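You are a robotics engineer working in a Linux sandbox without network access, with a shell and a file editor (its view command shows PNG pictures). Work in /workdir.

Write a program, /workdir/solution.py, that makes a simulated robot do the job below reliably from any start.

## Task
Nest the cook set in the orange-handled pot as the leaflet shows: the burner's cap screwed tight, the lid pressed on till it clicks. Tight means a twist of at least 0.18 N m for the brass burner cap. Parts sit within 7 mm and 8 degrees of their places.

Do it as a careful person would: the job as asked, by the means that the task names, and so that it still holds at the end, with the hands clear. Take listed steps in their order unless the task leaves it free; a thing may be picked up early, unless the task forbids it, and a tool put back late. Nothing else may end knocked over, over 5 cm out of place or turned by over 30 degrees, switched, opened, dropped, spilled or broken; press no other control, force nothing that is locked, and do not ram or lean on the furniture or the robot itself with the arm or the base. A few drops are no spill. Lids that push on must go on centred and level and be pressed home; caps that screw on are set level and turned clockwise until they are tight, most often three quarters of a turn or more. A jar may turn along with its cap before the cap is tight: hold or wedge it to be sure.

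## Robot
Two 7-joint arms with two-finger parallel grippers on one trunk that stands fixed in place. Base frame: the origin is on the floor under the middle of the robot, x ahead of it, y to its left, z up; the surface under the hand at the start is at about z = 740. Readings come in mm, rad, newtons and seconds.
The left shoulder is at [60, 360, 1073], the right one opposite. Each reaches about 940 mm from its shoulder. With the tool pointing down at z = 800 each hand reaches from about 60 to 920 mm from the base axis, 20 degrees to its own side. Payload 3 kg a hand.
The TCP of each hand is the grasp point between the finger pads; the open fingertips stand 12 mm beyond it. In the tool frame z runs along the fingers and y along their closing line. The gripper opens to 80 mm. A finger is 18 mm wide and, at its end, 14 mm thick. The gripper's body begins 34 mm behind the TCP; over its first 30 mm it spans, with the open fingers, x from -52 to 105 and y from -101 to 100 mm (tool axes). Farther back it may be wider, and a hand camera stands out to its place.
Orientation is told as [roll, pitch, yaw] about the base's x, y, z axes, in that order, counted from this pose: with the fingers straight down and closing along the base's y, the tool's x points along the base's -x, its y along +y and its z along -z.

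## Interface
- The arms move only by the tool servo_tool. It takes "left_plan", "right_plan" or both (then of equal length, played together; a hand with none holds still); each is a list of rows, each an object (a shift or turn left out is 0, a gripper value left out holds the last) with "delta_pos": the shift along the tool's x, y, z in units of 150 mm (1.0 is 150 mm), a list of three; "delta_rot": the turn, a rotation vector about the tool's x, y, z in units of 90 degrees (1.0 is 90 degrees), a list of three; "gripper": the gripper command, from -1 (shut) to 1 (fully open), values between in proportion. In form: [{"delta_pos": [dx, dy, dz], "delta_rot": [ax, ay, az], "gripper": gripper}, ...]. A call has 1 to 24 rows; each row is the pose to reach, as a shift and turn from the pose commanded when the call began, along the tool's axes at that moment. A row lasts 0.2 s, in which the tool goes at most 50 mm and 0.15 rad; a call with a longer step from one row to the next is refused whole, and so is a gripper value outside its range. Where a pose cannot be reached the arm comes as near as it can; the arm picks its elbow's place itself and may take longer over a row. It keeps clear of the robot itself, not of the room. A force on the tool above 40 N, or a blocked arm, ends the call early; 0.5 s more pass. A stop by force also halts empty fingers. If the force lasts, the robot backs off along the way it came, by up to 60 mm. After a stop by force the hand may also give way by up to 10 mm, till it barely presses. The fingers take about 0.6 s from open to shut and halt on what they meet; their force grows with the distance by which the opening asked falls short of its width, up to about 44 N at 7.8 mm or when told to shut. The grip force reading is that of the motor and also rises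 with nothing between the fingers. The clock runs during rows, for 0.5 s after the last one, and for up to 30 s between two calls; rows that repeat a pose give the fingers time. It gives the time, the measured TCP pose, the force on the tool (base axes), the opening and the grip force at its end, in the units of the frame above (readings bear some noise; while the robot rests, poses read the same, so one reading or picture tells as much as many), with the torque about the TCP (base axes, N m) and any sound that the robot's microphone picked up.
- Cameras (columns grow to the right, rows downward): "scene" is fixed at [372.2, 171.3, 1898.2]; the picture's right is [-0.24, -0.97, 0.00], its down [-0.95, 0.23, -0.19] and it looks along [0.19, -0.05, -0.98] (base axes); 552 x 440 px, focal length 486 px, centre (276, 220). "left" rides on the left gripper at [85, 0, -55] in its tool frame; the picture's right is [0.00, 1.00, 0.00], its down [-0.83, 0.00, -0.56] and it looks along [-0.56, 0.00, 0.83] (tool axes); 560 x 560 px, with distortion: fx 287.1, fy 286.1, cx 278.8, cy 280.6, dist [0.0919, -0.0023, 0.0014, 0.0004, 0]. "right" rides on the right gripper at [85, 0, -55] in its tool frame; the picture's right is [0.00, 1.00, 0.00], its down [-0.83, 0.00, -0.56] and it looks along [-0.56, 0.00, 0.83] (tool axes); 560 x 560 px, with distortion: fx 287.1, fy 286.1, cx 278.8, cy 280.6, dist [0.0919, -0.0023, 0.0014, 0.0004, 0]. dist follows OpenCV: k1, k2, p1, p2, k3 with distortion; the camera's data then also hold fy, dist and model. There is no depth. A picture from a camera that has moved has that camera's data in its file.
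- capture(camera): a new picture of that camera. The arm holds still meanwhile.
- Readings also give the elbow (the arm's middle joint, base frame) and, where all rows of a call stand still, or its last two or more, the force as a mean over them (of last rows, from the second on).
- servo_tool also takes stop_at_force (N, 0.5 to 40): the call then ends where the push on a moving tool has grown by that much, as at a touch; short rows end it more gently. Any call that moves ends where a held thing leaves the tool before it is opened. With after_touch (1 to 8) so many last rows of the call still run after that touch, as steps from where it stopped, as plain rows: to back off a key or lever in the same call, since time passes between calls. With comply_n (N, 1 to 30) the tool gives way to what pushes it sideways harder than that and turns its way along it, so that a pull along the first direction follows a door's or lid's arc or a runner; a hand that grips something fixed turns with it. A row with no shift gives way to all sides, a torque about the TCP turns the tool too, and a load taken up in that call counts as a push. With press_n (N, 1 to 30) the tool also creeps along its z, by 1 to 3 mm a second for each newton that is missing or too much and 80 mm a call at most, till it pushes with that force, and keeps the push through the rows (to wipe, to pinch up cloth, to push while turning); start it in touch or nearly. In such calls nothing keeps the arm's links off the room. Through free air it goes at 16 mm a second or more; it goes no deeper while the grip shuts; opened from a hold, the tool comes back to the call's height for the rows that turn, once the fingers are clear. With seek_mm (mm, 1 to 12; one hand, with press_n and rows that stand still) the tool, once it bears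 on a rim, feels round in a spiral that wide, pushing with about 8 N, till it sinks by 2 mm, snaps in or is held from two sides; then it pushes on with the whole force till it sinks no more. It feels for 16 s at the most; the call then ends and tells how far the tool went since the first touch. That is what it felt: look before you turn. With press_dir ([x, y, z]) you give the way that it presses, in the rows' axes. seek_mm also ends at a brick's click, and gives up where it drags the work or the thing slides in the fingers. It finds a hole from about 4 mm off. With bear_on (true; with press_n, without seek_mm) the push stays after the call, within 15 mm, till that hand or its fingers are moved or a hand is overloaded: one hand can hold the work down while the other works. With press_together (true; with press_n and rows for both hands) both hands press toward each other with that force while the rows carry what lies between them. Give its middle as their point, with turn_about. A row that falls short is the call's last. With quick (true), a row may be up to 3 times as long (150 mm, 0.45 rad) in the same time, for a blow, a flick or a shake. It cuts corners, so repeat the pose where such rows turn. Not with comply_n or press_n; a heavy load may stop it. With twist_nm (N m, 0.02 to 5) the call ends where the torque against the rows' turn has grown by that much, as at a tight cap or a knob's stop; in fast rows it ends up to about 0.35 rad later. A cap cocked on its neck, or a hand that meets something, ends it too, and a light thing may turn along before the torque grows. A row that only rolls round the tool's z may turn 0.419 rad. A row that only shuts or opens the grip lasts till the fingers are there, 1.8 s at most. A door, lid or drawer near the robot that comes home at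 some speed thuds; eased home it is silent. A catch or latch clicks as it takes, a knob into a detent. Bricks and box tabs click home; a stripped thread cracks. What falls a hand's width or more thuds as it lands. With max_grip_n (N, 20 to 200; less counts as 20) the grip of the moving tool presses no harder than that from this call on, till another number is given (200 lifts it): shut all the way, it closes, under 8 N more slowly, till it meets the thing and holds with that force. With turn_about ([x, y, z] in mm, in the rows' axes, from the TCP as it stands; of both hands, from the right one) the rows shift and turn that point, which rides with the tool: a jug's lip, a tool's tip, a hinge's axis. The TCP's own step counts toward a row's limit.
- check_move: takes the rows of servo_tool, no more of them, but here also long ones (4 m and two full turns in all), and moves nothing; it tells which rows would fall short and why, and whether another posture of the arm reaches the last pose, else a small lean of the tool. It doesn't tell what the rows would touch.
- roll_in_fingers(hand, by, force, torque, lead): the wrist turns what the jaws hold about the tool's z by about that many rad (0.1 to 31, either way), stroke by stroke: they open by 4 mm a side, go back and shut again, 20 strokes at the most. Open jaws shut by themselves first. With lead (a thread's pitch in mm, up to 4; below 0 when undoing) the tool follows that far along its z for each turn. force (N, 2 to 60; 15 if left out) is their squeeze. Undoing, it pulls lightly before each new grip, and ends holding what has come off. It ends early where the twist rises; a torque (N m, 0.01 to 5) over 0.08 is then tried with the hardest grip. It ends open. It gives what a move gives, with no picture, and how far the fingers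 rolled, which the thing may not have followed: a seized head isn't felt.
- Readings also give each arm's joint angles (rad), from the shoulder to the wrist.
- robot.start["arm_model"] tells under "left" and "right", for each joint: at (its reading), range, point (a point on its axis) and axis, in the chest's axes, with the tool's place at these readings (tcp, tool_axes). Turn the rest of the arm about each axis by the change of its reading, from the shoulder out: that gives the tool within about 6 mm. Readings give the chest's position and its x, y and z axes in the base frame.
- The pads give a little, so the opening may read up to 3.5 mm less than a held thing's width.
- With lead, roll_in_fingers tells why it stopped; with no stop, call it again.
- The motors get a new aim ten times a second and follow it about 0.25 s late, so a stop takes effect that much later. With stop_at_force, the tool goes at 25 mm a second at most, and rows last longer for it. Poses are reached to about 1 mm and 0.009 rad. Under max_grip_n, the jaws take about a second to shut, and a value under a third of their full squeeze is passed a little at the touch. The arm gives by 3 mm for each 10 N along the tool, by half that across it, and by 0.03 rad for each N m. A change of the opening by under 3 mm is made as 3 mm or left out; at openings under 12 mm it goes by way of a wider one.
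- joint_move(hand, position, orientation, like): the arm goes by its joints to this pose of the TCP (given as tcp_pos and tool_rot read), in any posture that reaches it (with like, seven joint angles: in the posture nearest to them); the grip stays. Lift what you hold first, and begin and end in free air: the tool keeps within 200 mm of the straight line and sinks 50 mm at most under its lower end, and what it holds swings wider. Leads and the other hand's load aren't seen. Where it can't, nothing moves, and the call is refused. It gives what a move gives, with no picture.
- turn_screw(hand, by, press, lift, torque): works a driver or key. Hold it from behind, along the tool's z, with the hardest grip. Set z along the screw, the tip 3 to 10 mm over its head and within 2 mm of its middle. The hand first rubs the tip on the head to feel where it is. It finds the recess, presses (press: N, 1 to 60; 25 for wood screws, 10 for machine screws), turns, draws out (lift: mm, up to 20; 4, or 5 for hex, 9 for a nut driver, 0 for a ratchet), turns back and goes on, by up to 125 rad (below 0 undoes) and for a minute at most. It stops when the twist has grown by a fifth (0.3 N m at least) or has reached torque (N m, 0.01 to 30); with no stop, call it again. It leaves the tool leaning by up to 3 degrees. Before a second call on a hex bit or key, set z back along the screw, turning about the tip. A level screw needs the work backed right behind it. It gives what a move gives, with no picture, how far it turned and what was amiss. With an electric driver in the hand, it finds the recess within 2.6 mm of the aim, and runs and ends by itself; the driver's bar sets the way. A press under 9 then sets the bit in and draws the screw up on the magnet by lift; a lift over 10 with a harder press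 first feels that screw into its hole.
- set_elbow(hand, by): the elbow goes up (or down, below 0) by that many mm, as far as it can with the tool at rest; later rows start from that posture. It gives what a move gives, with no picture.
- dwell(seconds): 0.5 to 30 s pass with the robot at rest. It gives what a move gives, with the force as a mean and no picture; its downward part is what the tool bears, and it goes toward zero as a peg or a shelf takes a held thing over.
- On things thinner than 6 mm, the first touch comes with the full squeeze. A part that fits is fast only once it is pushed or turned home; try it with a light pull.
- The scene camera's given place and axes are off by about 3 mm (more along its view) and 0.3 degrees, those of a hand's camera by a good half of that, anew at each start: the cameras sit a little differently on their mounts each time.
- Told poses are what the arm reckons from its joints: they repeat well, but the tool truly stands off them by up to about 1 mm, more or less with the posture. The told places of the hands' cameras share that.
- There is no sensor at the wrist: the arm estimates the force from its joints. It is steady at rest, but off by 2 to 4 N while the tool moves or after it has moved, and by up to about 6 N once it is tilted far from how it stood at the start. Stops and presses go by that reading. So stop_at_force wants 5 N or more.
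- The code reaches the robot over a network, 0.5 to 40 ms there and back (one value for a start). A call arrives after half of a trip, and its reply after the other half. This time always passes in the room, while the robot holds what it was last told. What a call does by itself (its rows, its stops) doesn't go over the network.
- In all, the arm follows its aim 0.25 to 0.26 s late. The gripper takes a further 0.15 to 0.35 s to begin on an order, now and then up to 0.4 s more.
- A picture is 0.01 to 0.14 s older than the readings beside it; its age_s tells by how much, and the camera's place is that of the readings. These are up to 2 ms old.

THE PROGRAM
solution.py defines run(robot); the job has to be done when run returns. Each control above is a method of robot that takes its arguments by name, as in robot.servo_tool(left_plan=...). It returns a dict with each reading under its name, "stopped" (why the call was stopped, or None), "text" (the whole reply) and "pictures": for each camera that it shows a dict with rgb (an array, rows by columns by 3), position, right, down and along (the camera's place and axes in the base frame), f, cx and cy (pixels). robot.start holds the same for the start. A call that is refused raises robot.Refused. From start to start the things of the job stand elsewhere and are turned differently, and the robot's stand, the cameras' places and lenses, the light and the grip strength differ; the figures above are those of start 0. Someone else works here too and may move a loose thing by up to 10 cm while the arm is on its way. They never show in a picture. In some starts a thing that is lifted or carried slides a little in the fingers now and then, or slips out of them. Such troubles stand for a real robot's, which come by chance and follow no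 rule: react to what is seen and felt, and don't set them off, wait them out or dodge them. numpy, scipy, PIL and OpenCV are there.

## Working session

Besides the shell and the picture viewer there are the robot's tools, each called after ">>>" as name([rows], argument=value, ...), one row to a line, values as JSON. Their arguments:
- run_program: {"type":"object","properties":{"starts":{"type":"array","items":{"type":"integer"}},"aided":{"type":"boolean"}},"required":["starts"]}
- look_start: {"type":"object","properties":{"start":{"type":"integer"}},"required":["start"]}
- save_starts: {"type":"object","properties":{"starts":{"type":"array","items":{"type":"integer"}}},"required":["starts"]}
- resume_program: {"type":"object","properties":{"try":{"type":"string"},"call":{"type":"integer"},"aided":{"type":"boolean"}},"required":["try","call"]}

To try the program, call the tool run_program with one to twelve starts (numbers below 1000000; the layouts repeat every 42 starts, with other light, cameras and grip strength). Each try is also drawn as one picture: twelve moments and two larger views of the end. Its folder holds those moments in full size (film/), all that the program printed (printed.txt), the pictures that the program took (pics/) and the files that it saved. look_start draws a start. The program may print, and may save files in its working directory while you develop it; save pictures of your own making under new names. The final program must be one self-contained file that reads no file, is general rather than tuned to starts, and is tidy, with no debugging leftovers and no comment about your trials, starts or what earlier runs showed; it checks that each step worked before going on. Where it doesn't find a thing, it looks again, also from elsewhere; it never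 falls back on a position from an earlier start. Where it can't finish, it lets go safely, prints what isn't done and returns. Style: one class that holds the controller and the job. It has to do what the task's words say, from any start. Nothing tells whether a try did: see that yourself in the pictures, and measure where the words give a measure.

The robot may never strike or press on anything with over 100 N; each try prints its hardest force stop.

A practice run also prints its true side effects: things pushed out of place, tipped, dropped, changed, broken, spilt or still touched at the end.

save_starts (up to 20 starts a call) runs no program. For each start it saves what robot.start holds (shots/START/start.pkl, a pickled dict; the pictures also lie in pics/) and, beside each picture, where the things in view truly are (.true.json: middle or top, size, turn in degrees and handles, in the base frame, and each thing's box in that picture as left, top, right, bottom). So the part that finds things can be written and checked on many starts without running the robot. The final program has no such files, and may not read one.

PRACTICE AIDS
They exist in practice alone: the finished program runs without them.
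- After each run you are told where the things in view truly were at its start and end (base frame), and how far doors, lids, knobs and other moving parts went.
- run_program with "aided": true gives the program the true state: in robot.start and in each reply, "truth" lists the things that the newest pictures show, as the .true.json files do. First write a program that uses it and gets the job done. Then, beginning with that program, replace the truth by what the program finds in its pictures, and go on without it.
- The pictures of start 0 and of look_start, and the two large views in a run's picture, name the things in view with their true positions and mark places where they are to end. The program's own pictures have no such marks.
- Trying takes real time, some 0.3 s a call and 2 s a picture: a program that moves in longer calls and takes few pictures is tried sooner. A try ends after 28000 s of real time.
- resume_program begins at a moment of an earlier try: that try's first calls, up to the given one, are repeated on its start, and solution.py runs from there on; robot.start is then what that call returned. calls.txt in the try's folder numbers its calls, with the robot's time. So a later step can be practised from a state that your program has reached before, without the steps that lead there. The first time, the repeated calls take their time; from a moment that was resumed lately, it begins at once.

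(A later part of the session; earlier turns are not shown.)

```bash
cd /workdir; ls; wc -l src/*.py; cat dev/build.sh
```

```text
dev
pics
runs
shots
solution.py
src
start0
v
  142 src/a_head.py
   19 src/b_class.py
  149 src/c_motion.py
  180 src/d_plan.py
  335 src/v_vision.py
  150 src/w_find.py
  390 src/x_job.py
    3 src/z_run.py
 1368 total
#!/bin/bash
# build.sh [final | trace [extra.py]]
cd /workdir; cat src/*.py > solution.py
if [ "$1" != final ]; then cat dev/trace.py $2 >> solution.py; fi
python3 -c "import ast;ast.parse(open('/workdir/solution.py').read())" && wc -l solution.py
```

```bash
cd /workdir; cat src/a_head.py src/b_class.py src/c_motion.py
```

```text
"""Nests a camping cook set in its pot, in the order of the leaflet.

Every part is round, so each is modelled as a few circles about an axis and is
located by fitting those circles to the edges in the hand cameras' pictures.
Lengths are in mm, angles in rad, all in the base frame unless said otherwise.
"""
from collections import namedtuple
from itertools import product

import cv2
import numpy as np
from scipy.spatial.transform import Rotation

UP = np.array([0.0, 0.0, 1.0])
DOWN = np.diag([-1.0, 1.0, -1.0])       # tool axes with the fingers straight down
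SIDE = {"left": 1, "right": -1}
OTHER = {"left": "right", "right": "left"}
SHOULDER = {hand: np.array([60.0, 360.0 * side, 1073.0]) for hand, side in SIDE.items()}
PARK = {hand: np.array([430.0, 440.0 * side, 1090.0]) for hand, side in SIDE.items()}
POSTURE = [-0.2, -0.45, 0.0, 2.45, 0.0, 1.1, -0.2]      # either arm's joints there, elbow up
TIP = 12.0                              # from the TCP to the fingertips
WIDE = 80.0                             # the fingers' full opening
GIVE_ALONG, GIVE_OUTWARD = 0.42, 0.13   # mm per N that the arm yields as it presses down
PITCH, THREAD = 2.0, 15.2               # the cap's lead per turn, and its turn till it is down
TIGHT = 0.18                            # N m, the twist of a tight cap
SEEN, STILL_THERE = 0.45, 0.33          # the least scores to find a part and to confirm one
TABLE_Z, BOARD_Z = 740.0, 755.0
BOARD_HALF = np.array([150.0, 440.0])
# Points on the gripper's body, on its camera and on the wrist, in the tool's frame.
HAND = np.array([(side * x, y, z) for side in (1, -1) for x, z in ((20, -34), (32, -85)) for y in range(-102, 103, 17)]
                + list(product((-52, 73, 92, 112), (-17, 17), (-48, -88))) + list(product((-45, 45), (-45, 45), [-230])))

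# Colours as log(red / green) and log(blue / green), counted from the table's wood.
SHADES = (("wood", 0.0, 0.0), ("wood", -0.12, 0.02), ("teal", -0.29, 0.22), ("grey", -0.17, 0.34),
          ("grey", -0.13, 0.22), ("brass", 0.02, -0.26), ("green", -0.5, -0.3), ("orange", 0.28, -0.22),
          ("orange", 0.42, -0.55), ("red", 0.2, 0.2), ("red", 0.5, 0.1))

# Where a part is: the middle of its foot and the direction of its axis.
Pose = namedtuple("Pose", "foot axis")
# A way to take a part: the tool's pose, the gap between the fingers and how far they reach over the part.
Grip = namedtuple("Grip", "position axes width bite")
# A part in a hand: its pose in the tool's frame, and the gap between the fingers.
Load = namedtuple("Load", "hand name pose width")
# wall:     a vessel's wall thickness (it is pinched by the wall), 0 for other parts
# width:    the gap between the fingers that hold it
# bite:     how far below its top the fingertips reach
# seat:     the height of its foot over the pot's foot when it is put in its place
# outlines: circles (radius, height, side, weight) that show as edges on the side
#           NEAR to the camera, on the FAR side, ALL round, or only from UNDER the part
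# patches:  circles (radius, height, colour) along which it shows that colour
Part = namedtuple("Part", "radius height wall width bite seat outlines patches")
NEAR, FAR, ALL, UNDER = 1, -1, 0, 2


def vessel(radius, height, rim, seat, colour):
    """An open part whose rim is a round bead between two radii."""
    level = height - (rim[1] - rim[0]) / 2
    outlines = ((rim[1], level + 0.2, FAR, 1.0), (rim[0], level + 0.2, NEAR, 1.0),
                (rim[1], level - 0.2, NEAR, 0.7), (rim[0], level - 0.2, FAR, 0.5),
                (radius - 0.5, 0.7, NEAR, 0.3), (radius - 1.0, 1.0, UNDER, 0.7))
    return Part(radius, height, 3.5, 3.5, 10.0, seat, outlines, ((radius - 2, height - 8, colour),))


# In the order of the leaflet.
PARTS = {
    "pot": vessel(75.0, 80.0, (73.6, 75.2), 0.0, "grey"),
    "inner pot": vessel(68.0, 69.0, (66.55, 68.65), 4.0, "grey"),
    "green bowl": vessel(61.0, 61.0, (59.0, 61.7), 8.0, "green"),
    "orange bowl": vessel(54.0, 53.0, (52.0, 54.7), 12.0, "orange"),
    "burner": Part(29.5, 38.0, 0.0, 45.0, 10.0, 16.0,
                   ((22.8, 37.5, ALL, 0.7), (14.5, 38.0, ALL, 1.0), (29.4, 24.0, NEAR, 0.7),
                    (29.0, 1.0, NEAR, 0.3), (29.0, 0.7, UNDER, 1.0)), ((19.0, 38.0, "brass"),)),
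    "cap": Part(27.0, 13.0, 0.0, 53.3, 9.0, 50.0,
                ((26.8, 12.3, FAR, 1.0), (26.7, 12.5, NEAR, 0.6), (26.6, 0.8, NEAR, 0.6),
                 (26.8, 0.3, UNDER, 1.0), (24.5, 0.3, UNDER, 1.0)),
                ((20.0, 13.0, "brass"), (7.0, 13.0, "brass"))),
    "ring": Part(31.0, 12.0, 0.0, 60.7, 8.5, 48.0,
                 ((30.6, 11.5, FAR, 1.0), (11.9, 12.0, NEAR, 1.0), (11.5, 12.0, FAR, 0.5),
                  (30.5, 11.5, NEAR, 0.3), (30.9, 0.8, NEAR, 0.6), (30.8, 0.3, UNDER, 1.0),
                  (27.5, 0.3, UNDER, 1.0)),
                 ((22.0, 12.0, "grey"),)),
    "windshield": vessel(47.0, 48.0, (44.65, 47.05), 16.0, "red"),
    "lid": Part(76.5, 28.0, 0.0, 23.0, 14.0, 75.0,
                ((75.4, 9.4, FAR, 1.0), (75.2, 7.4, NEAR, 1.0), (11.7, 27.5, FAR, 0.7),
                 (11.5, 11.0, NEAR, 0.3), (75.4, 6.5, UNDER, 1.0)), ((55.0, 10.0, "grey"), (5.0, 28.0, "orange"))),
}


def unit(vector):
    return np.asarray(vector, float) / np.linalg.norm(vector, axis=-1, keepdims=True)


def turn(rotation_vector):
    return cv2.Rodrigues(np.array(rotation_vector, float))[0]


def wrap(angle):
    return (angle + np.pi) % (2 * np.pi) - np.pi


def lean_of(axis):
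    """The rotation vector that tips the vertical onto this axis."""
    cross = np.cross(UP, axis)
    sine = np.linalg.norm(cross)
    return cross * (np.arctan2(sine, axis[2]) / sine) if sine > 1e-9 else np.zeros(3)


def tilt_of(pose):
    return np.linalg.norm(lean_of(pose.axis))


def extent(name, pose):
    """The heights of a part's lowest and highest point."""
    part = PARTS[name]
    ends, bulge = pose.foot[2] + np.array([0.0, part.height * pose.axis[2]]), part.radius * np.hypot(*pose.axis[:2])
    return ends.min() - bulge, ends.max() + bulge


def upturned(name, pose):
    """The same place, taken up by the part the other way round."""
    return Pose(pose.foot + PARTS[name].height * pose.axis, -pose.axis)


def attitude(yaw, lean=(0.0, 0.0, 0.0)):
    """Tool axes: fingers down, turned by yaw about the vertical, then leaned."""
    return turn(lean) @ turn(UP * yaw) @ DOWN


def spokes(axis, count):
    """Unit vectors spread evenly round an axis (or round each of several axes)."""
    first = unit(np.cross(axis, [0.05, 1.0, 0.0]))[..., None, :]
    second = np.cross(np.asarray(axis)[..., None, :], first)
    angle = np.arange(count)[:, None] * (2 * np.pi / count)
    return np.cos(angle) * first + np.sin(angle) * second


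def plane(centre, half, step, height):
    """A level grid of points; its rows run along y."""
    x, y = np.meshgrid(*(c + np.arange(-h, h + step / 2, step) for c, h in zip(centre, half)), indexing="ij")
    return np.dstack([x, y, np.full_like(x, height)])


class CookSet:
    """The robot's controller and the job. A step that goes wrong raises RuntimeError."""

    def __init__(self, robot):
        self.robot = robot
        self.state = dict(robot.start)
        self.opening = {hand: WIDE for hand in SIDE}
        self.wood = {hand: self.wood_colour(robot.start["pictures"][hand]) for hand in SIDE}
        self.mount = {hand: np.zeros(6) for hand in SIDE}   # shift and turn of each camera
        self.board = None
        self.where = {}         # the last seen pose of each part that is not in a hand
        self.nested = ["pot"]
        self.under_way = None   # the part that has been taken up but is not yet nested
        self.tried = []         # where the hand was at the grips that came to nothing
        self.undone = ["tighten the cap", "press the lid home"]
        self.turned = self.sunk = 0.0       # the cap's progress along its thread
        self.heard = []         # the sounds picked up so far
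        self.held = None

    # -------------------------------------------------------------------- motion

    def tool(self, hand):
        """The measured place and axes of a hand's tool."""
        axes = Rotation.from_euler("xyz", self.state[hand + "_tool_rot"]).as_matrix() @ DOWN
        return np.array(self.state[hand + "_tcp_pos"], float), axes

    def play(self, hand, path, **options):
        """Runs poses as steps from the measured one; gives the reason of a stop, or None."""
        origin, frame = self.tool(hand)
        for first in range(0, len(path), 24):
            poses = path[first:first + 24]
            rows = [{"delta_pos": ((position - origin) @ frame / 150).tolist(),
                     "delta_rot": (Rotation.from_matrix(frame.T @ axes).as_rotvec() / (np.pi / 2)).tolist(),
                     "gripper": 2 * self.opening[hand] / WIDE - 1} for position, axes in poses]
            reply = self.robot.servo_tool(**{hand + "_plan": rows}, **options)
            self.state.update(reply)
            self.heard.append(str(reply.get("heard")))
            if reply["stopped"]:
                return reply["stopped"]
            origin, frame = poses[-1]
        return None

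    @staticmethod
    def mid_yaw(hand, position):
        """The yaw at which the last joint is in the middle of its range."""
        away = position - SHOULDER[hand]
        return np.arctan2(away[..., 1], away[..., 0]) - SIDE[hand] * np.pi / 4

    def yaw_and_lean(self, hand, position, axes):
        """Splits tool axes, counting the yaw so that it runs on within the last joint's range."""
        lean = lean_of(-axes[:, 2])
        level = turn(-lean) @ axes @ DOWN
        middle = self.mid_yaw(hand, position - 207 * axes[:, 2])
        return middle + wrap(np.arctan2(level[1, 0], level[0, 0]) - middle), lean

    def line(self, hand, position, axes, step, eased):
        """Poses along the straight way from where the tool is to this pose."""
        origin, frame = self.tool(hand)
        yaw, lean = self.yaw_and_lean(hand, origin, frame)
        last_yaw, last_lean = self.yaw_and_lean(hand, position, axes)
        swing = abs(last_yaw - yaw) + np.linalg.norm(last_lean - lean)
        count = int(max(np.linalg.norm(position - origin) / step, swing / 0.14) * (1.35 if eased else 1)) + 1
        shares = np.arange(1, count + 1) / count
        if eased:
            shares = 0.4 * shares + 0.3 * (1 - np.cos(np.pi * shares))
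        return [(origin + share * (position - origin),
                 attitude(yaw + share * (last_yaw - yaw), lean + share * (last_lean - lean)))
                for share in shares] + [(position, axes)]

    def move(self, hand, position, axes, step=35.0):
        """Goes straight to a pose through free air."""
        for _ in range(2):
            stopped = self.play(hand, self.line(hand, position, axes, step, True))
            self.check_hold()
            if stopped:
                break
            if np.linalg.norm(self.tool(hand)[0] - position) < 6:
                return
        raise RuntimeError(f"the {hand} hand fell short of its aim ({stopped})")

    def feel(self, hand, position, axes, step=2.0):
        """Goes slowly to a pose; tells whether it touched something on the way."""
        touched = self.play(hand, self.line(hand, position, axes, step, False), stop_at_force=7.0)
        self.check_hold()
        return touched is not None

    def fingers(self, hand, opening):
        self.opening[hand] = opening
        self.play(hand, [self.tool(hand)] * 2)

    def back_off(self, hand, distance):
        position, axes = self.tool(hand)
        self.move(hand, position - distance * axes[:, 2], axes, 15.0)

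    def push(self, hand):
        """The force with which the tool pushes along the fingers."""
        return -self.tool(hand)[1][:, 2] @ self.state[hand + "_force"]

    def bear_down(self, hand, force):
        """Adds to the push along the tool, offsetting the arm's sideways give as it does."""
        position, axes = self.tool(hand)
        outward = unit((position - SHOULDER[hand]) * [1, 1, 0])
        shift = force * (GIVE_ALONG * axes[:, 2] - GIVE_OUTWARD * outward)
        count = int(abs(force) / 4) + 1
        self.play(hand, [(position + shift * min(k / count, 1), axes) for k in range(1, count + 3)])

    def press(self, hand, force):
        """Bears down, or eases off, till the tool pushes with about this force."""
        for _ in range(2 if force else 1):
            missing = force - self.push(hand)
            if abs(missing) > 2.5:
                self.bear_down(hand, missing)

    def safe_height(self, *attitudes):
        """The height of the TCP at which the hand and its load, turned in any of these ways, pass over everything."""
        highest = max([BOARD_Z + PARTS["pot"].height + 15] + [extent(*item)[1] for item in self.where.items()])
        lowest = [-TIP - 4] + [(HAND @ axes[2]).min() for axes in attitudes]
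        if self.held:
            _, name, grip, _ = self.held
            lowest += [extent(name, Pose(axes @ grip.foot, axes @ grip.axis))[0] for axes in attitudes]
        return highest + 12 - min(lowest)

    def rise(self, hand, *attitudes):
        """Goes straight up to where the hand can move about and turn in these ways; gives that height."""
        position, axes = self.tool(hand)
        height = self.safe_height(axes, *attitudes)
        if position[2] < height - 2:
            self.move(hand, np.append(position[:2], height), axes, 20.0)
        return height

    def park(self, hand):
        if np.linalg.norm(self.tool(hand)[0] - PARK[hand]) > 10:
            self.rise(hand)
            self.untangle(hand)
            self.move(hand, PARK[hand], attitude(0.0))

    def untangle(self, hand):
        """Brings the elbow back up when the arm has wound itself toward its joints' ends."""
        if abs(self.state[hand + "_joint angles"][2]) > 0.9:
            position, axes = self.tool(hand)
            self.play(hand, self.line(hand, np.append(position[:2], PARK[hand][2]), axes, 35.0, True))
            self.state.update(self.robot.joint_move(
                hand=hand, position=PARK[hand].tolist(), orientation=[0.0, 0.0, 0.0], like=POSTURE))
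            self.check_hold()

    def travel(self, hand, position, axes):
        """Clears the other hand away and goes over everything to this pose, or to right above it."""
        self.park(OTHER[hand])
        self.untangle(hand)
        height = self.rise(hand, *(turned for _, turned in self.line(hand, position, axes, 100.0, False)))
        self.move(hand, np.append(position[:2], max(position[2], height)), axes)

    def holds(self, hand, width):
        """Whether the fingers stand as far apart as a part is wide."""
        return max(0.2 * width, width - 4.5) < self.state[hand + "_finger_gap"] < width + 4.5

    def load_pose(self):
        """Where the held part is."""
        position, axes = self.tool(self.held.hand)
        return Pose(position + axes @ self.held.pose.foot, axes @ self.held.pose.axis)

    def check_hold(self):
        """Notices a lost load, which is then taken to lie as high as it may have landed."""
        if self.held and not self.holds(self.held.hand, self.held.width):
            name = self.held.name
            self.where[name], self.held = Pose(np.append(self.load_pose().foot[:2], BOARD_Z + 100), UP), None
            raise RuntimeError(f"the {name} slipped out of the fingers")
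```

```bash
cd /workdir; cat src/d_plan.py src/w_find.py
```

```text
    # ------------------------------------------------------------------ planning

    def on_board(self, points):
        """Points in the board's axes, counted from its middle."""
        middle, axes = self.board
        return (points[..., :2] - middle) @ axes

    def board_margin(self, points):
        """How far inside the board's edges points are; below 0 outside."""
        return (BOARD_HALF - np.abs(self.on_board(points))).min(-1)

    def hazard(self, hand, position, axes, opening, inside=(), ignore=()):
        """How near a pose brings the arm to its limits and the hand to things; from 1 on, too near.

        inside names the parts that the fingers are meant to reach into or to hold.
        """
        wrist = position - 207 * axes[:, 2] - SHOULDER[hand]
        wrist -= 88 * unit(wrist - (wrist @ axes[:, 2]) * axes[:, 2])
        yaw, lean = self.yaw_and_lean(hand, position, axes)
        roll = abs(yaw - self.mid_yaw(hand, position - 207 * axes[:, 2]))
        fingers = [(x, side * (opening / 2 + y), z) for x in (-10, 10) for side in (1, -1)
                   for y, z in ((0, 12), (14, 12), (14, -3), (27, -29))]
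        points = position + np.vstack([fingers, HAND]) @ axes.T
        behind, beside = self.on_board(points).T
        leaflet = 0.8 * (BOARD_HALF[0] + 17 - behind) + 0.6 * (points[:, 2] - TABLE_Z)
        gaps = [np.maximum(leaflet, np.abs(beside) - 330).min(), points[len(fingers):, 2].min() - BOARD_Z]
        for name in self.where.keys() - set(ignore):
            pose = self.where[name]
            offsets = points[len(fingers) if name in inside else 0:] - pose.foot
            heights = offsets @ pose.axis
            radii = np.linalg.norm(offsets - heights[:, None] * pose.axis, axis=1)
            outside = radii - PARTS[name].radius
            sideways = (np.abs(outside) if PARTS[name].wall else outside) - 6 * (name == "pot")
            gaps.append(np.max([sideways, heights - PARTS[name].height, -heights], axis=0).min())
        clutter = (np.abs(beside) > BOARD_HALF[1] + 70) & (points[:, 2] < TABLE_Z + 130)
        excess = np.array([(np.linalg.norm(wrist) - 690) / 22, (roll - 2.2) / 0.4,
                           (np.linalg.norm(lean) - 0.7) / 0.5, (18 - min(gaps)) / 14])
        return (np.maximum(excess, 0) ** 2).sum() + 0.5 * clutter.mean() + 0.02 * roll

    @staticmethod
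    def grip_on(name, pose, yaw, side, slant):
        """A grip on a part's upper end, slanted about the closing line.

        A vessel is pinched by its wall on one side; with side 0 it is taken lying, between its foot and its rim.
        """
        part = PARTS[name]
        width, bite = part.width, part.bite
        if pose.axis[2] < -0.4:
            pose, width, bite = upturned(name, pose), 2 * part.radius - 0.7, 6.0
        if side:
            axes = attitude(yaw, lean_of(pose.axis))
            contact = pose.foot + pose.axis * (part.height - bite * (1 - np.cos(slant) / 2) + 9 * abs(np.sin(slant)))
            contact = contact + side * (part.radius - part.wall / 2) * axes[:, 1] * (part.wall > 0)
            axes = axes @ turn([0.0, slant, 0.0])
        else:
            width, bite = part.height, 18.0
            closing = pose.axis * np.copysign(1, attitude(yaw)[:, 1] @ pose.axis)
            across = unit(np.cross(UP, closing))
            axes = np.column_stack([across, closing, np.cross(across, closing)]) @ turn([0.0, slant, 0.0])
            contact = pose.foot + pose.axis * part.height / 2 - (part.radius - bite / 2) * axes[:, 2]
        return Grip(contact - (TIP - bite / 2) * axes[:, 2], axes, width, bite)

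    @staticmethod
    def in_tool(pose, position, axes):
        return Pose((pose.foot - position) @ axes, pose.axis @ axes)

    @staticmethod
    def carry_pose(name, held, target, yaw):
        """The tool's pose that brings a part, held so in the tool's frame, to the target.

        A part that sits very askew in the fingers is only tipped so far that it will fall onto its foot.
        """
        swing = lean_of(-held.axis if held.axis[2] < 0.4 else held.axis)
        axes = attitude(yaw, lean_of(target.axis)) @ turn(-swing / max(np.linalg.norm(swing) / 0.8, 1.0))
        lift = extent(name, target)[0] - extent(name, Pose(target.foot, axes @ held.axis))[0]
        return target.foot + lift * UP - axes @ held.foot, axes

    def peek_pose(self, name, target, axes):
        """From here the camera sees the target past the part that the hand holds."""
        height = self.safe_height(axes) + (55 if name == "lid" else 0)
        return np.append((target.foot - 38 * axes[:, 0])[:2], height), axes

    def plan_carry(self, hand, name, held, target, inside=(), ignore=()):
        """The least hazard of bringing a held part to the target, and the yaw that has it."""
        now = self.yaw_and_lean(hand, *self.tool(hand))[0]
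        options = []
        for yaw in self.mid_yaw(hand, target.foot) + np.linspace(-2.4, 2.4, 17):
            position, axes = self.carry_pose(name, held, target, yaw)
            poses = [(position, axes)] + ([self.peek_pose(name, target, axes)] if inside else [])
            hazard = max(self.hazard(hand, *pose, PARTS[name].width + 10, inside, ignore) for pose in poses)
            options.append((hazard + 0.02 * abs(yaw - now), yaw))
        return min(options)

    def clearance(self, name):
        """By how much the fingers open wider than the part as they come to take it."""
        return 7.0 if self.over_pot(name) and not PARTS[name].wall else 12.0 if self.over_pot(name) else 22.0

    def plan_onward(self, hand, name, held, slant, ignore):
        """What it costs to go on with a part held so, and whether it can go straight to its place."""
        seat = Pose(self.where["pot"].foot + PARTS[name].seat * UP, UP)
        if held.axis[2] > 0.4 or name == "pot" and not slant:
            return 2 * abs(slant), True
        cost = self.plan_carry(hand, name, held, seat, PARTS, ignore)[0] if held.axis[2] < -0.999 else np.inf
        if cost < 1:
            return cost, True
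        spot = Pose(np.array([580.0, 200.0 * SIDE[hand], BOARD_Z]), UP)
        return 1.0 + abs(slant) + self.plan_carry(hand, name, held, spot, (), PARTS)[0], False

    def plan_grip(self, name, ignore=()):
        """The best (hand, yaw, side, slant) to take a part with, whether it can go straight to its place, the cost."""
        part, pose, best = PARTS[name], self.where[name], (None, False, np.inf)
        steps = 5 if abs(pose.axis[2]) > 0.95 else 6 if part.wall else 10
        sides = (1,) if not part.wall else (1, -1, 0) if abs(pose.axis[2]) < 0.35 else (1, -1)
        for slant, hand, side in product(sorted(np.arange(-steps, steps + 1) * 0.15, key=abs), SIDE, sides):
            if slant and best[2] < 1.0 + abs(slant):
                break
            held = self.in_tool(pose, *self.grip_on(name, pose, 0.0, side, slant)[:2])
            onward, direct = self.plan_onward(hand, name, held, slant, ignore)
            for yaw in self.mid_yaw(hand, pose.foot) + np.linspace(-2.5, 2.5, 34):
                position, axes, width, _ = self.grip_on(name, pose, yaw, side, slant)
                cost = onward + 0.0005 * np.linalg.norm(position - SHOULDER[hand])
                cost += 2 * sum(np.linalg.norm(position + 30 * axes[:, 0] - tried) < 25 for tried in self.tried)
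                if cost < best[2]:
                    cost += 2 * max(self.hazard(hand, position, axes, width + self.clearance(name), [name], ignore),
                                    self.hazard(hand, position - 110 * axes[:, 2], axes, WIDE, [name], ignore))
                if cost < best[2]:
                    best = (hand, yaw, side, slant), direct, cost
        return best

    def hindrance(self, pot):
        """How much the pot, standing so, would keep the hand from one of the small parts."""
        kept, gone = dict(self.where), ["inner pot", "green bowl", "orange bowl"]
        self.where["pot"] = pot
        worst = max((self.plan_grip(name, gone)[2] - max(self.plan_grip(name, gone + ["pot"])[2], 1.6)
                     for name in ("burner", "cap", "ring") if np.linalg.norm(self.where[name].foot - pot.foot) < 230),
                    default=0.0)
        self.where = kept
        return worst

    def plan_spot(self, origin):
        """A level, free spot near the origin for the held part, in easy reach, and the yaw for it."""
        hand, name, held, _ = self.held
        radius = PARTS[name].radius
        spots = plane((580, 0), (230, 420), 8.0, BOARD_Z).reshape(-1, 3)
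        margin = self.board_margin(spots)
        spots[margin < 0, 2] = TABLE_Z
        usable = (margin > 30) | (margin < -radius - 15)
        for other, pose in self.where.items():
            room = 55 if other == "pot" and radius < 40 else 22
            usable &= np.linalg.norm((spots - pose.foot)[:, :2], axis=1) > radius + PARTS[other].radius + room
        pot = self.where["pot"].foot if name != "pot" else np.zeros(3)
        reach = [np.linalg.norm((spots - shoulder)[:, :2], axis=1) < 760 for shoulder in SHOULDER.values()
                 if np.linalg.norm((pot - shoulder)[:2]) < 790]
        usable &= np.all(reach, axis=0) if name == "pot" else np.any(reach, axis=0)
        cost = np.linalg.norm((spots - origin)[:, :2], axis=1) + 60 * (margin < 0)
        while usable.any():
            spot = Pose(spots[usable][cost[usable].argmin()], UP)
            hazard, yaw = self.plan_carry(hand, name, held, spot)
            if hazard < 0.6 and not (name == "pot" and self.hindrance(spot) > 0.6):
                return spot, yaw
            usable &= np.linalg.norm(spots - spot.foot, axis=1) > 22
        raise RuntimeError(f"there is no free spot for the {name}")

    def off_axis(self, name):
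        """How far a part stands from the pot's axis, as a vector."""
        pot = self.where["pot"]
        return np.cross(pot.axis, np.cross(self.where[name].foot - pot.foot, pot.axis))

    def guide_of(self, name):
        """The part that this one has to go into or over."""
        innermost = [other for other in self.nested if PARTS[other].wall][-1]
        return {"cap": "burner", "ring": "cap", "lid": "pot"}.get(name, innermost)

    def place_of(self, name):
        """Where a part is to be put: centred on its guide, and toward the pot's axis as the play allows."""
        pot, offset = self.where["pot"], self.off_axis(self.guide_of(name))
        play = 0.8 if PARTS[name].wall else 2.5 if name == "burner" else 0.0
        offset = offset * max(1 - play / (np.linalg.norm(offset) + 1e-6), 0.0)
        return Pose(pot.foot + offset + PARTS[name].seat * pot.axis, pot.axis)

    # ------------------------------------------------------------ finding things

    def look(self, hand):
        picture = self.robot.capture(camera=hand)["pictures"][hand]
        return self.prepare(picture, hand, *self.tool(hand), self.state[hand + "_finger_gap"])

    def settle(self, views, name, pose):
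        """Where a part stands flat on the board or the table, its fit with that known."""
        margin = self.board_margin(pose.foot)
        height = BOARD_Z if margin > -8 else TABLE_Z
        flat = margin > 8 or margin < -PARTS[name].radius - 5
        if abs(pose.foot[2] - height) > 7.5 or tilt_of(pose) > (0.2 if flat else 0.07):
            return pose
        top = pose.foot + pose.axis * PARTS[name].height
        return self.refine(views, name, [Pose(np.append(top[:2], height), UP)], settled=True)[0]

    def note(self, name, pose):
        """Keeps a part's pose; what is in the pot goes along with it."""
        if name == "pot" and "pot" in self.where:
            before = self.where["pot"]
            spin = turn(lean_of(pose.axis)) @ turn(-lean_of(before.axis))
            for other in self.nested[1:]:
                self.where[other] = Pose(pose.foot + spin @ (self.where[other].foot - before.foot), pose.axis)
        self.where[name] = pose

    def over_pot(self, name):
        """Whether a part is in the pot or lies on its rim."""
        pose, pot = self.where[name], self.where["pot"]
        near = np.linalg.norm((pose.foot - pot.foot)[:2]) < PARTS["pot"].radius + PARTS[name].radius - 25
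        return near and extent(name, pose)[0] > pot.foot[2] + 2

    def find_fallen(self, name, centre):
        """Looks round a point from close by for a part that may lie anyhow; tells whether it is found."""
        hand = min(SIDE, key=lambda hand: np.linalg.norm(centre - SHOULDER[hand]))
        outward = (centre - SHOULDER[hand]) * [1, 1, 0]
        above = np.append((centre - unit(outward) * max(np.linalg.norm(outward) - 700, 0))[:2], BOARD_Z + 235)
        views = []
        for yaw in self.mid_yaw(hand, above) + np.array([-2.2, -0.75, 0.75, 2.2]):
            self.travel(hand, above, attitude(yaw))
            views.append(self.look(hand))
        pot, score = self.refine(views, "pot", [self.where["pot"]], span=16.0)
        if name != "pot" and score > SEEN:
            self.note("pot", self.settle(views, "pot", pot))
        pose, score = self.search_heap(views, name, centre, (170, 170))
        if score > STILL_THERE:
            self.note(name, self.settle(views, name, pose))
        return score > STILL_THERE

    def survey(self):
        """Finds the board, the pot and every loose part, from new places while any is missing."""
        missing = [name for name in PARTS if name not in self.nested[1:]]
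        if self.under_way in missing and self.find_fallen(self.under_way, self.where[self.under_way].foot):
            if self.over_pot(self.under_way):
                return
            missing.remove(self.under_way)
        for height, far, wide, yaw in ((1090, 670, 400, 0.0), (1010, 730, 480, 0.4), (1150, 600, 300, -0.4)):
            views = []
            for hand, side in SIDE.items():
                for x, y in ((far - 170, wide), (far, wide), (far, 110), (far - 170, 110)):
                    self.travel(hand, np.array([x, y * side, height]), attitude(yaw * side, (0.0, 0.2, 0.0)))
                    views.append(self.look(hand))
            self.board = self.board or self.find_board(views)
            for name in list(missing) if self.board else []:
                pose, score = self.search(views, name, (660, 0), (360, 660))
                if score > SEEN:
                    self.note(name, self.settle(views, name, pose))
                    missing.remove(name)
            for name in [name for name in missing if name in self.where]:
                guess = self.search_heap(views, name, np.array([660, 0]), (330, 600))[0]
                if any(self.find_fallen(name, pose.foot) for pose in (guess, self.where[name])):
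                    missing.remove(name)
            if not missing:
                return
        raise RuntimeError("nowhere to be seen: " + ", ".join(missing))

    def locate(self, views, name):
        """Finds a loose part or the pot anew near its last pose; gives how far it was off."""
        before = self.where[name]
        pose, score = self.refine(views, name, [before], span=10.0)
        if score < SEEN + 0.15 and tilt_of(before) < 0.3 and not self.over_pot(name):
            pose, score = max((pose, score), self.search(views, name, before.foot[:2], (170, 170)),
                              key=lambda found: found[1])
        if score < SEEN:
            raise RuntimeError(f"the {name} is not where it was")
        self.note(name, self.settle(views, name, pose))
        return np.linalg.norm(self.where[name].foot - before.foot)

    def look_at_pot(self, hand, yaw=None):
        """Takes a view from above the pot."""
        axes = attitude(self.yaw_and_lean(hand, *self.tool(hand))[0] if yaw is None else yaw)
        self.opening[hand] = WIDE
        self.travel(hand, self.where["pot"].foot + 170 * UP - 15 * axes[:, 0], axes)
        return self.look(hand)

    def look_into_pot(self, hand, yaw=None):
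        """Takes a view from above the pot and finds the pot in it."""
        for _ in range(3):
            view = self.look_at_pot(hand, yaw)
            if self.locate([view], "pot") < 20:
                return view
        raise RuntimeError("the pot does not stay put")

    def calibrate(self, hand):
        """Finds how the hand's camera truly sits on its mount, by seeing the pot from all sides."""
        middle = self.mid_yaw(hand, self.where["pot"].foot)
        views = [self.look_into_pot(hand, middle + 1.7 * SIDE[hand])]
        for yaw, height in ((0.2, 260), (0.0, 150), (-1.6, 170)):
            self.travel(hand, self.where["pot"].foot + height * UP, attitude(middle + yaw * SIDE[hand]))
            views.append(self.look(hand))
        pot = self.refine(views, "pot", [self.where["pot"]], settled=True)[0]
        pot = self.fit(views, "pot", pot, settled=True, calibrate=hand, reaches=(9, 7, 5, 4, 3, 2, 1.5, 1.5))[0]
        if min(self.score([view], "pot", pot) for view in views) < SEEN:
            self.mount[hand] = np.zeros(6)
            raise RuntimeError("the views of the pot do not agree")
        self.note("pot", pot)

    def see_load(self, view):
        """Finds how the held part sits in the fingers; gives its pose, or None if that is not clear."""
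        (position, axes), name, held = view["tool"], self.held.name, self.held.pose
        pose, score = self.refine([view], name, [self.load_pose()], span=5.0)
        if score < SEEN + 0.2:
            swings = [axes @ turn((0, angle, 0)) for angle in np.linspace(-0.96, 0.96, 17)]
            slid = [Pose(position + swing @ held.foot - sink * UP, swing @ held.axis)
                    for swing, sink in product(swings, (0, 4, 8))]
            pose, score = max((pose, score + 0.03), self.refine([view], name, slid, span=9.0),
                              key=lambda found: found[1])
        if score < SEEN:
            return None
        self.held = self.held._replace(pose=self.in_tool(pose, position, axes))
        return pose

    def confirm(self, view, names, blockers=()):
        """Finds the pot, or parts nested in it, close to where they were."""
        for name in names:
            pose, score = self.refine([view], name, [self.where[name]], blockers, settled=True, span=6.0)
            if score < STILL_THERE:
                raise RuntimeError(f"the {name} is not where it was")
            self.note(name, pose)

    def seated(self, hand, name):
        """Looks whether a part lies level in its place."""
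        view = self.look_at_pot(hand) if name == "lid" else self.look_into_pot(hand)
        pose, score = self.refine([view], name, [self.place_of(name)], settled=True, span=10.0)
        free = self.fit([view], name, pose)[0]
        rise = (free.foot - pose.foot + PARTS[name].height * (free.axis - pose.axis)) @ pose.axis
        if score < SEEN or abs(rise) > 5 or free.axis @ pose.axis < np.cos(0.12):
            return False
        self.where[name] = pose
        return True
```

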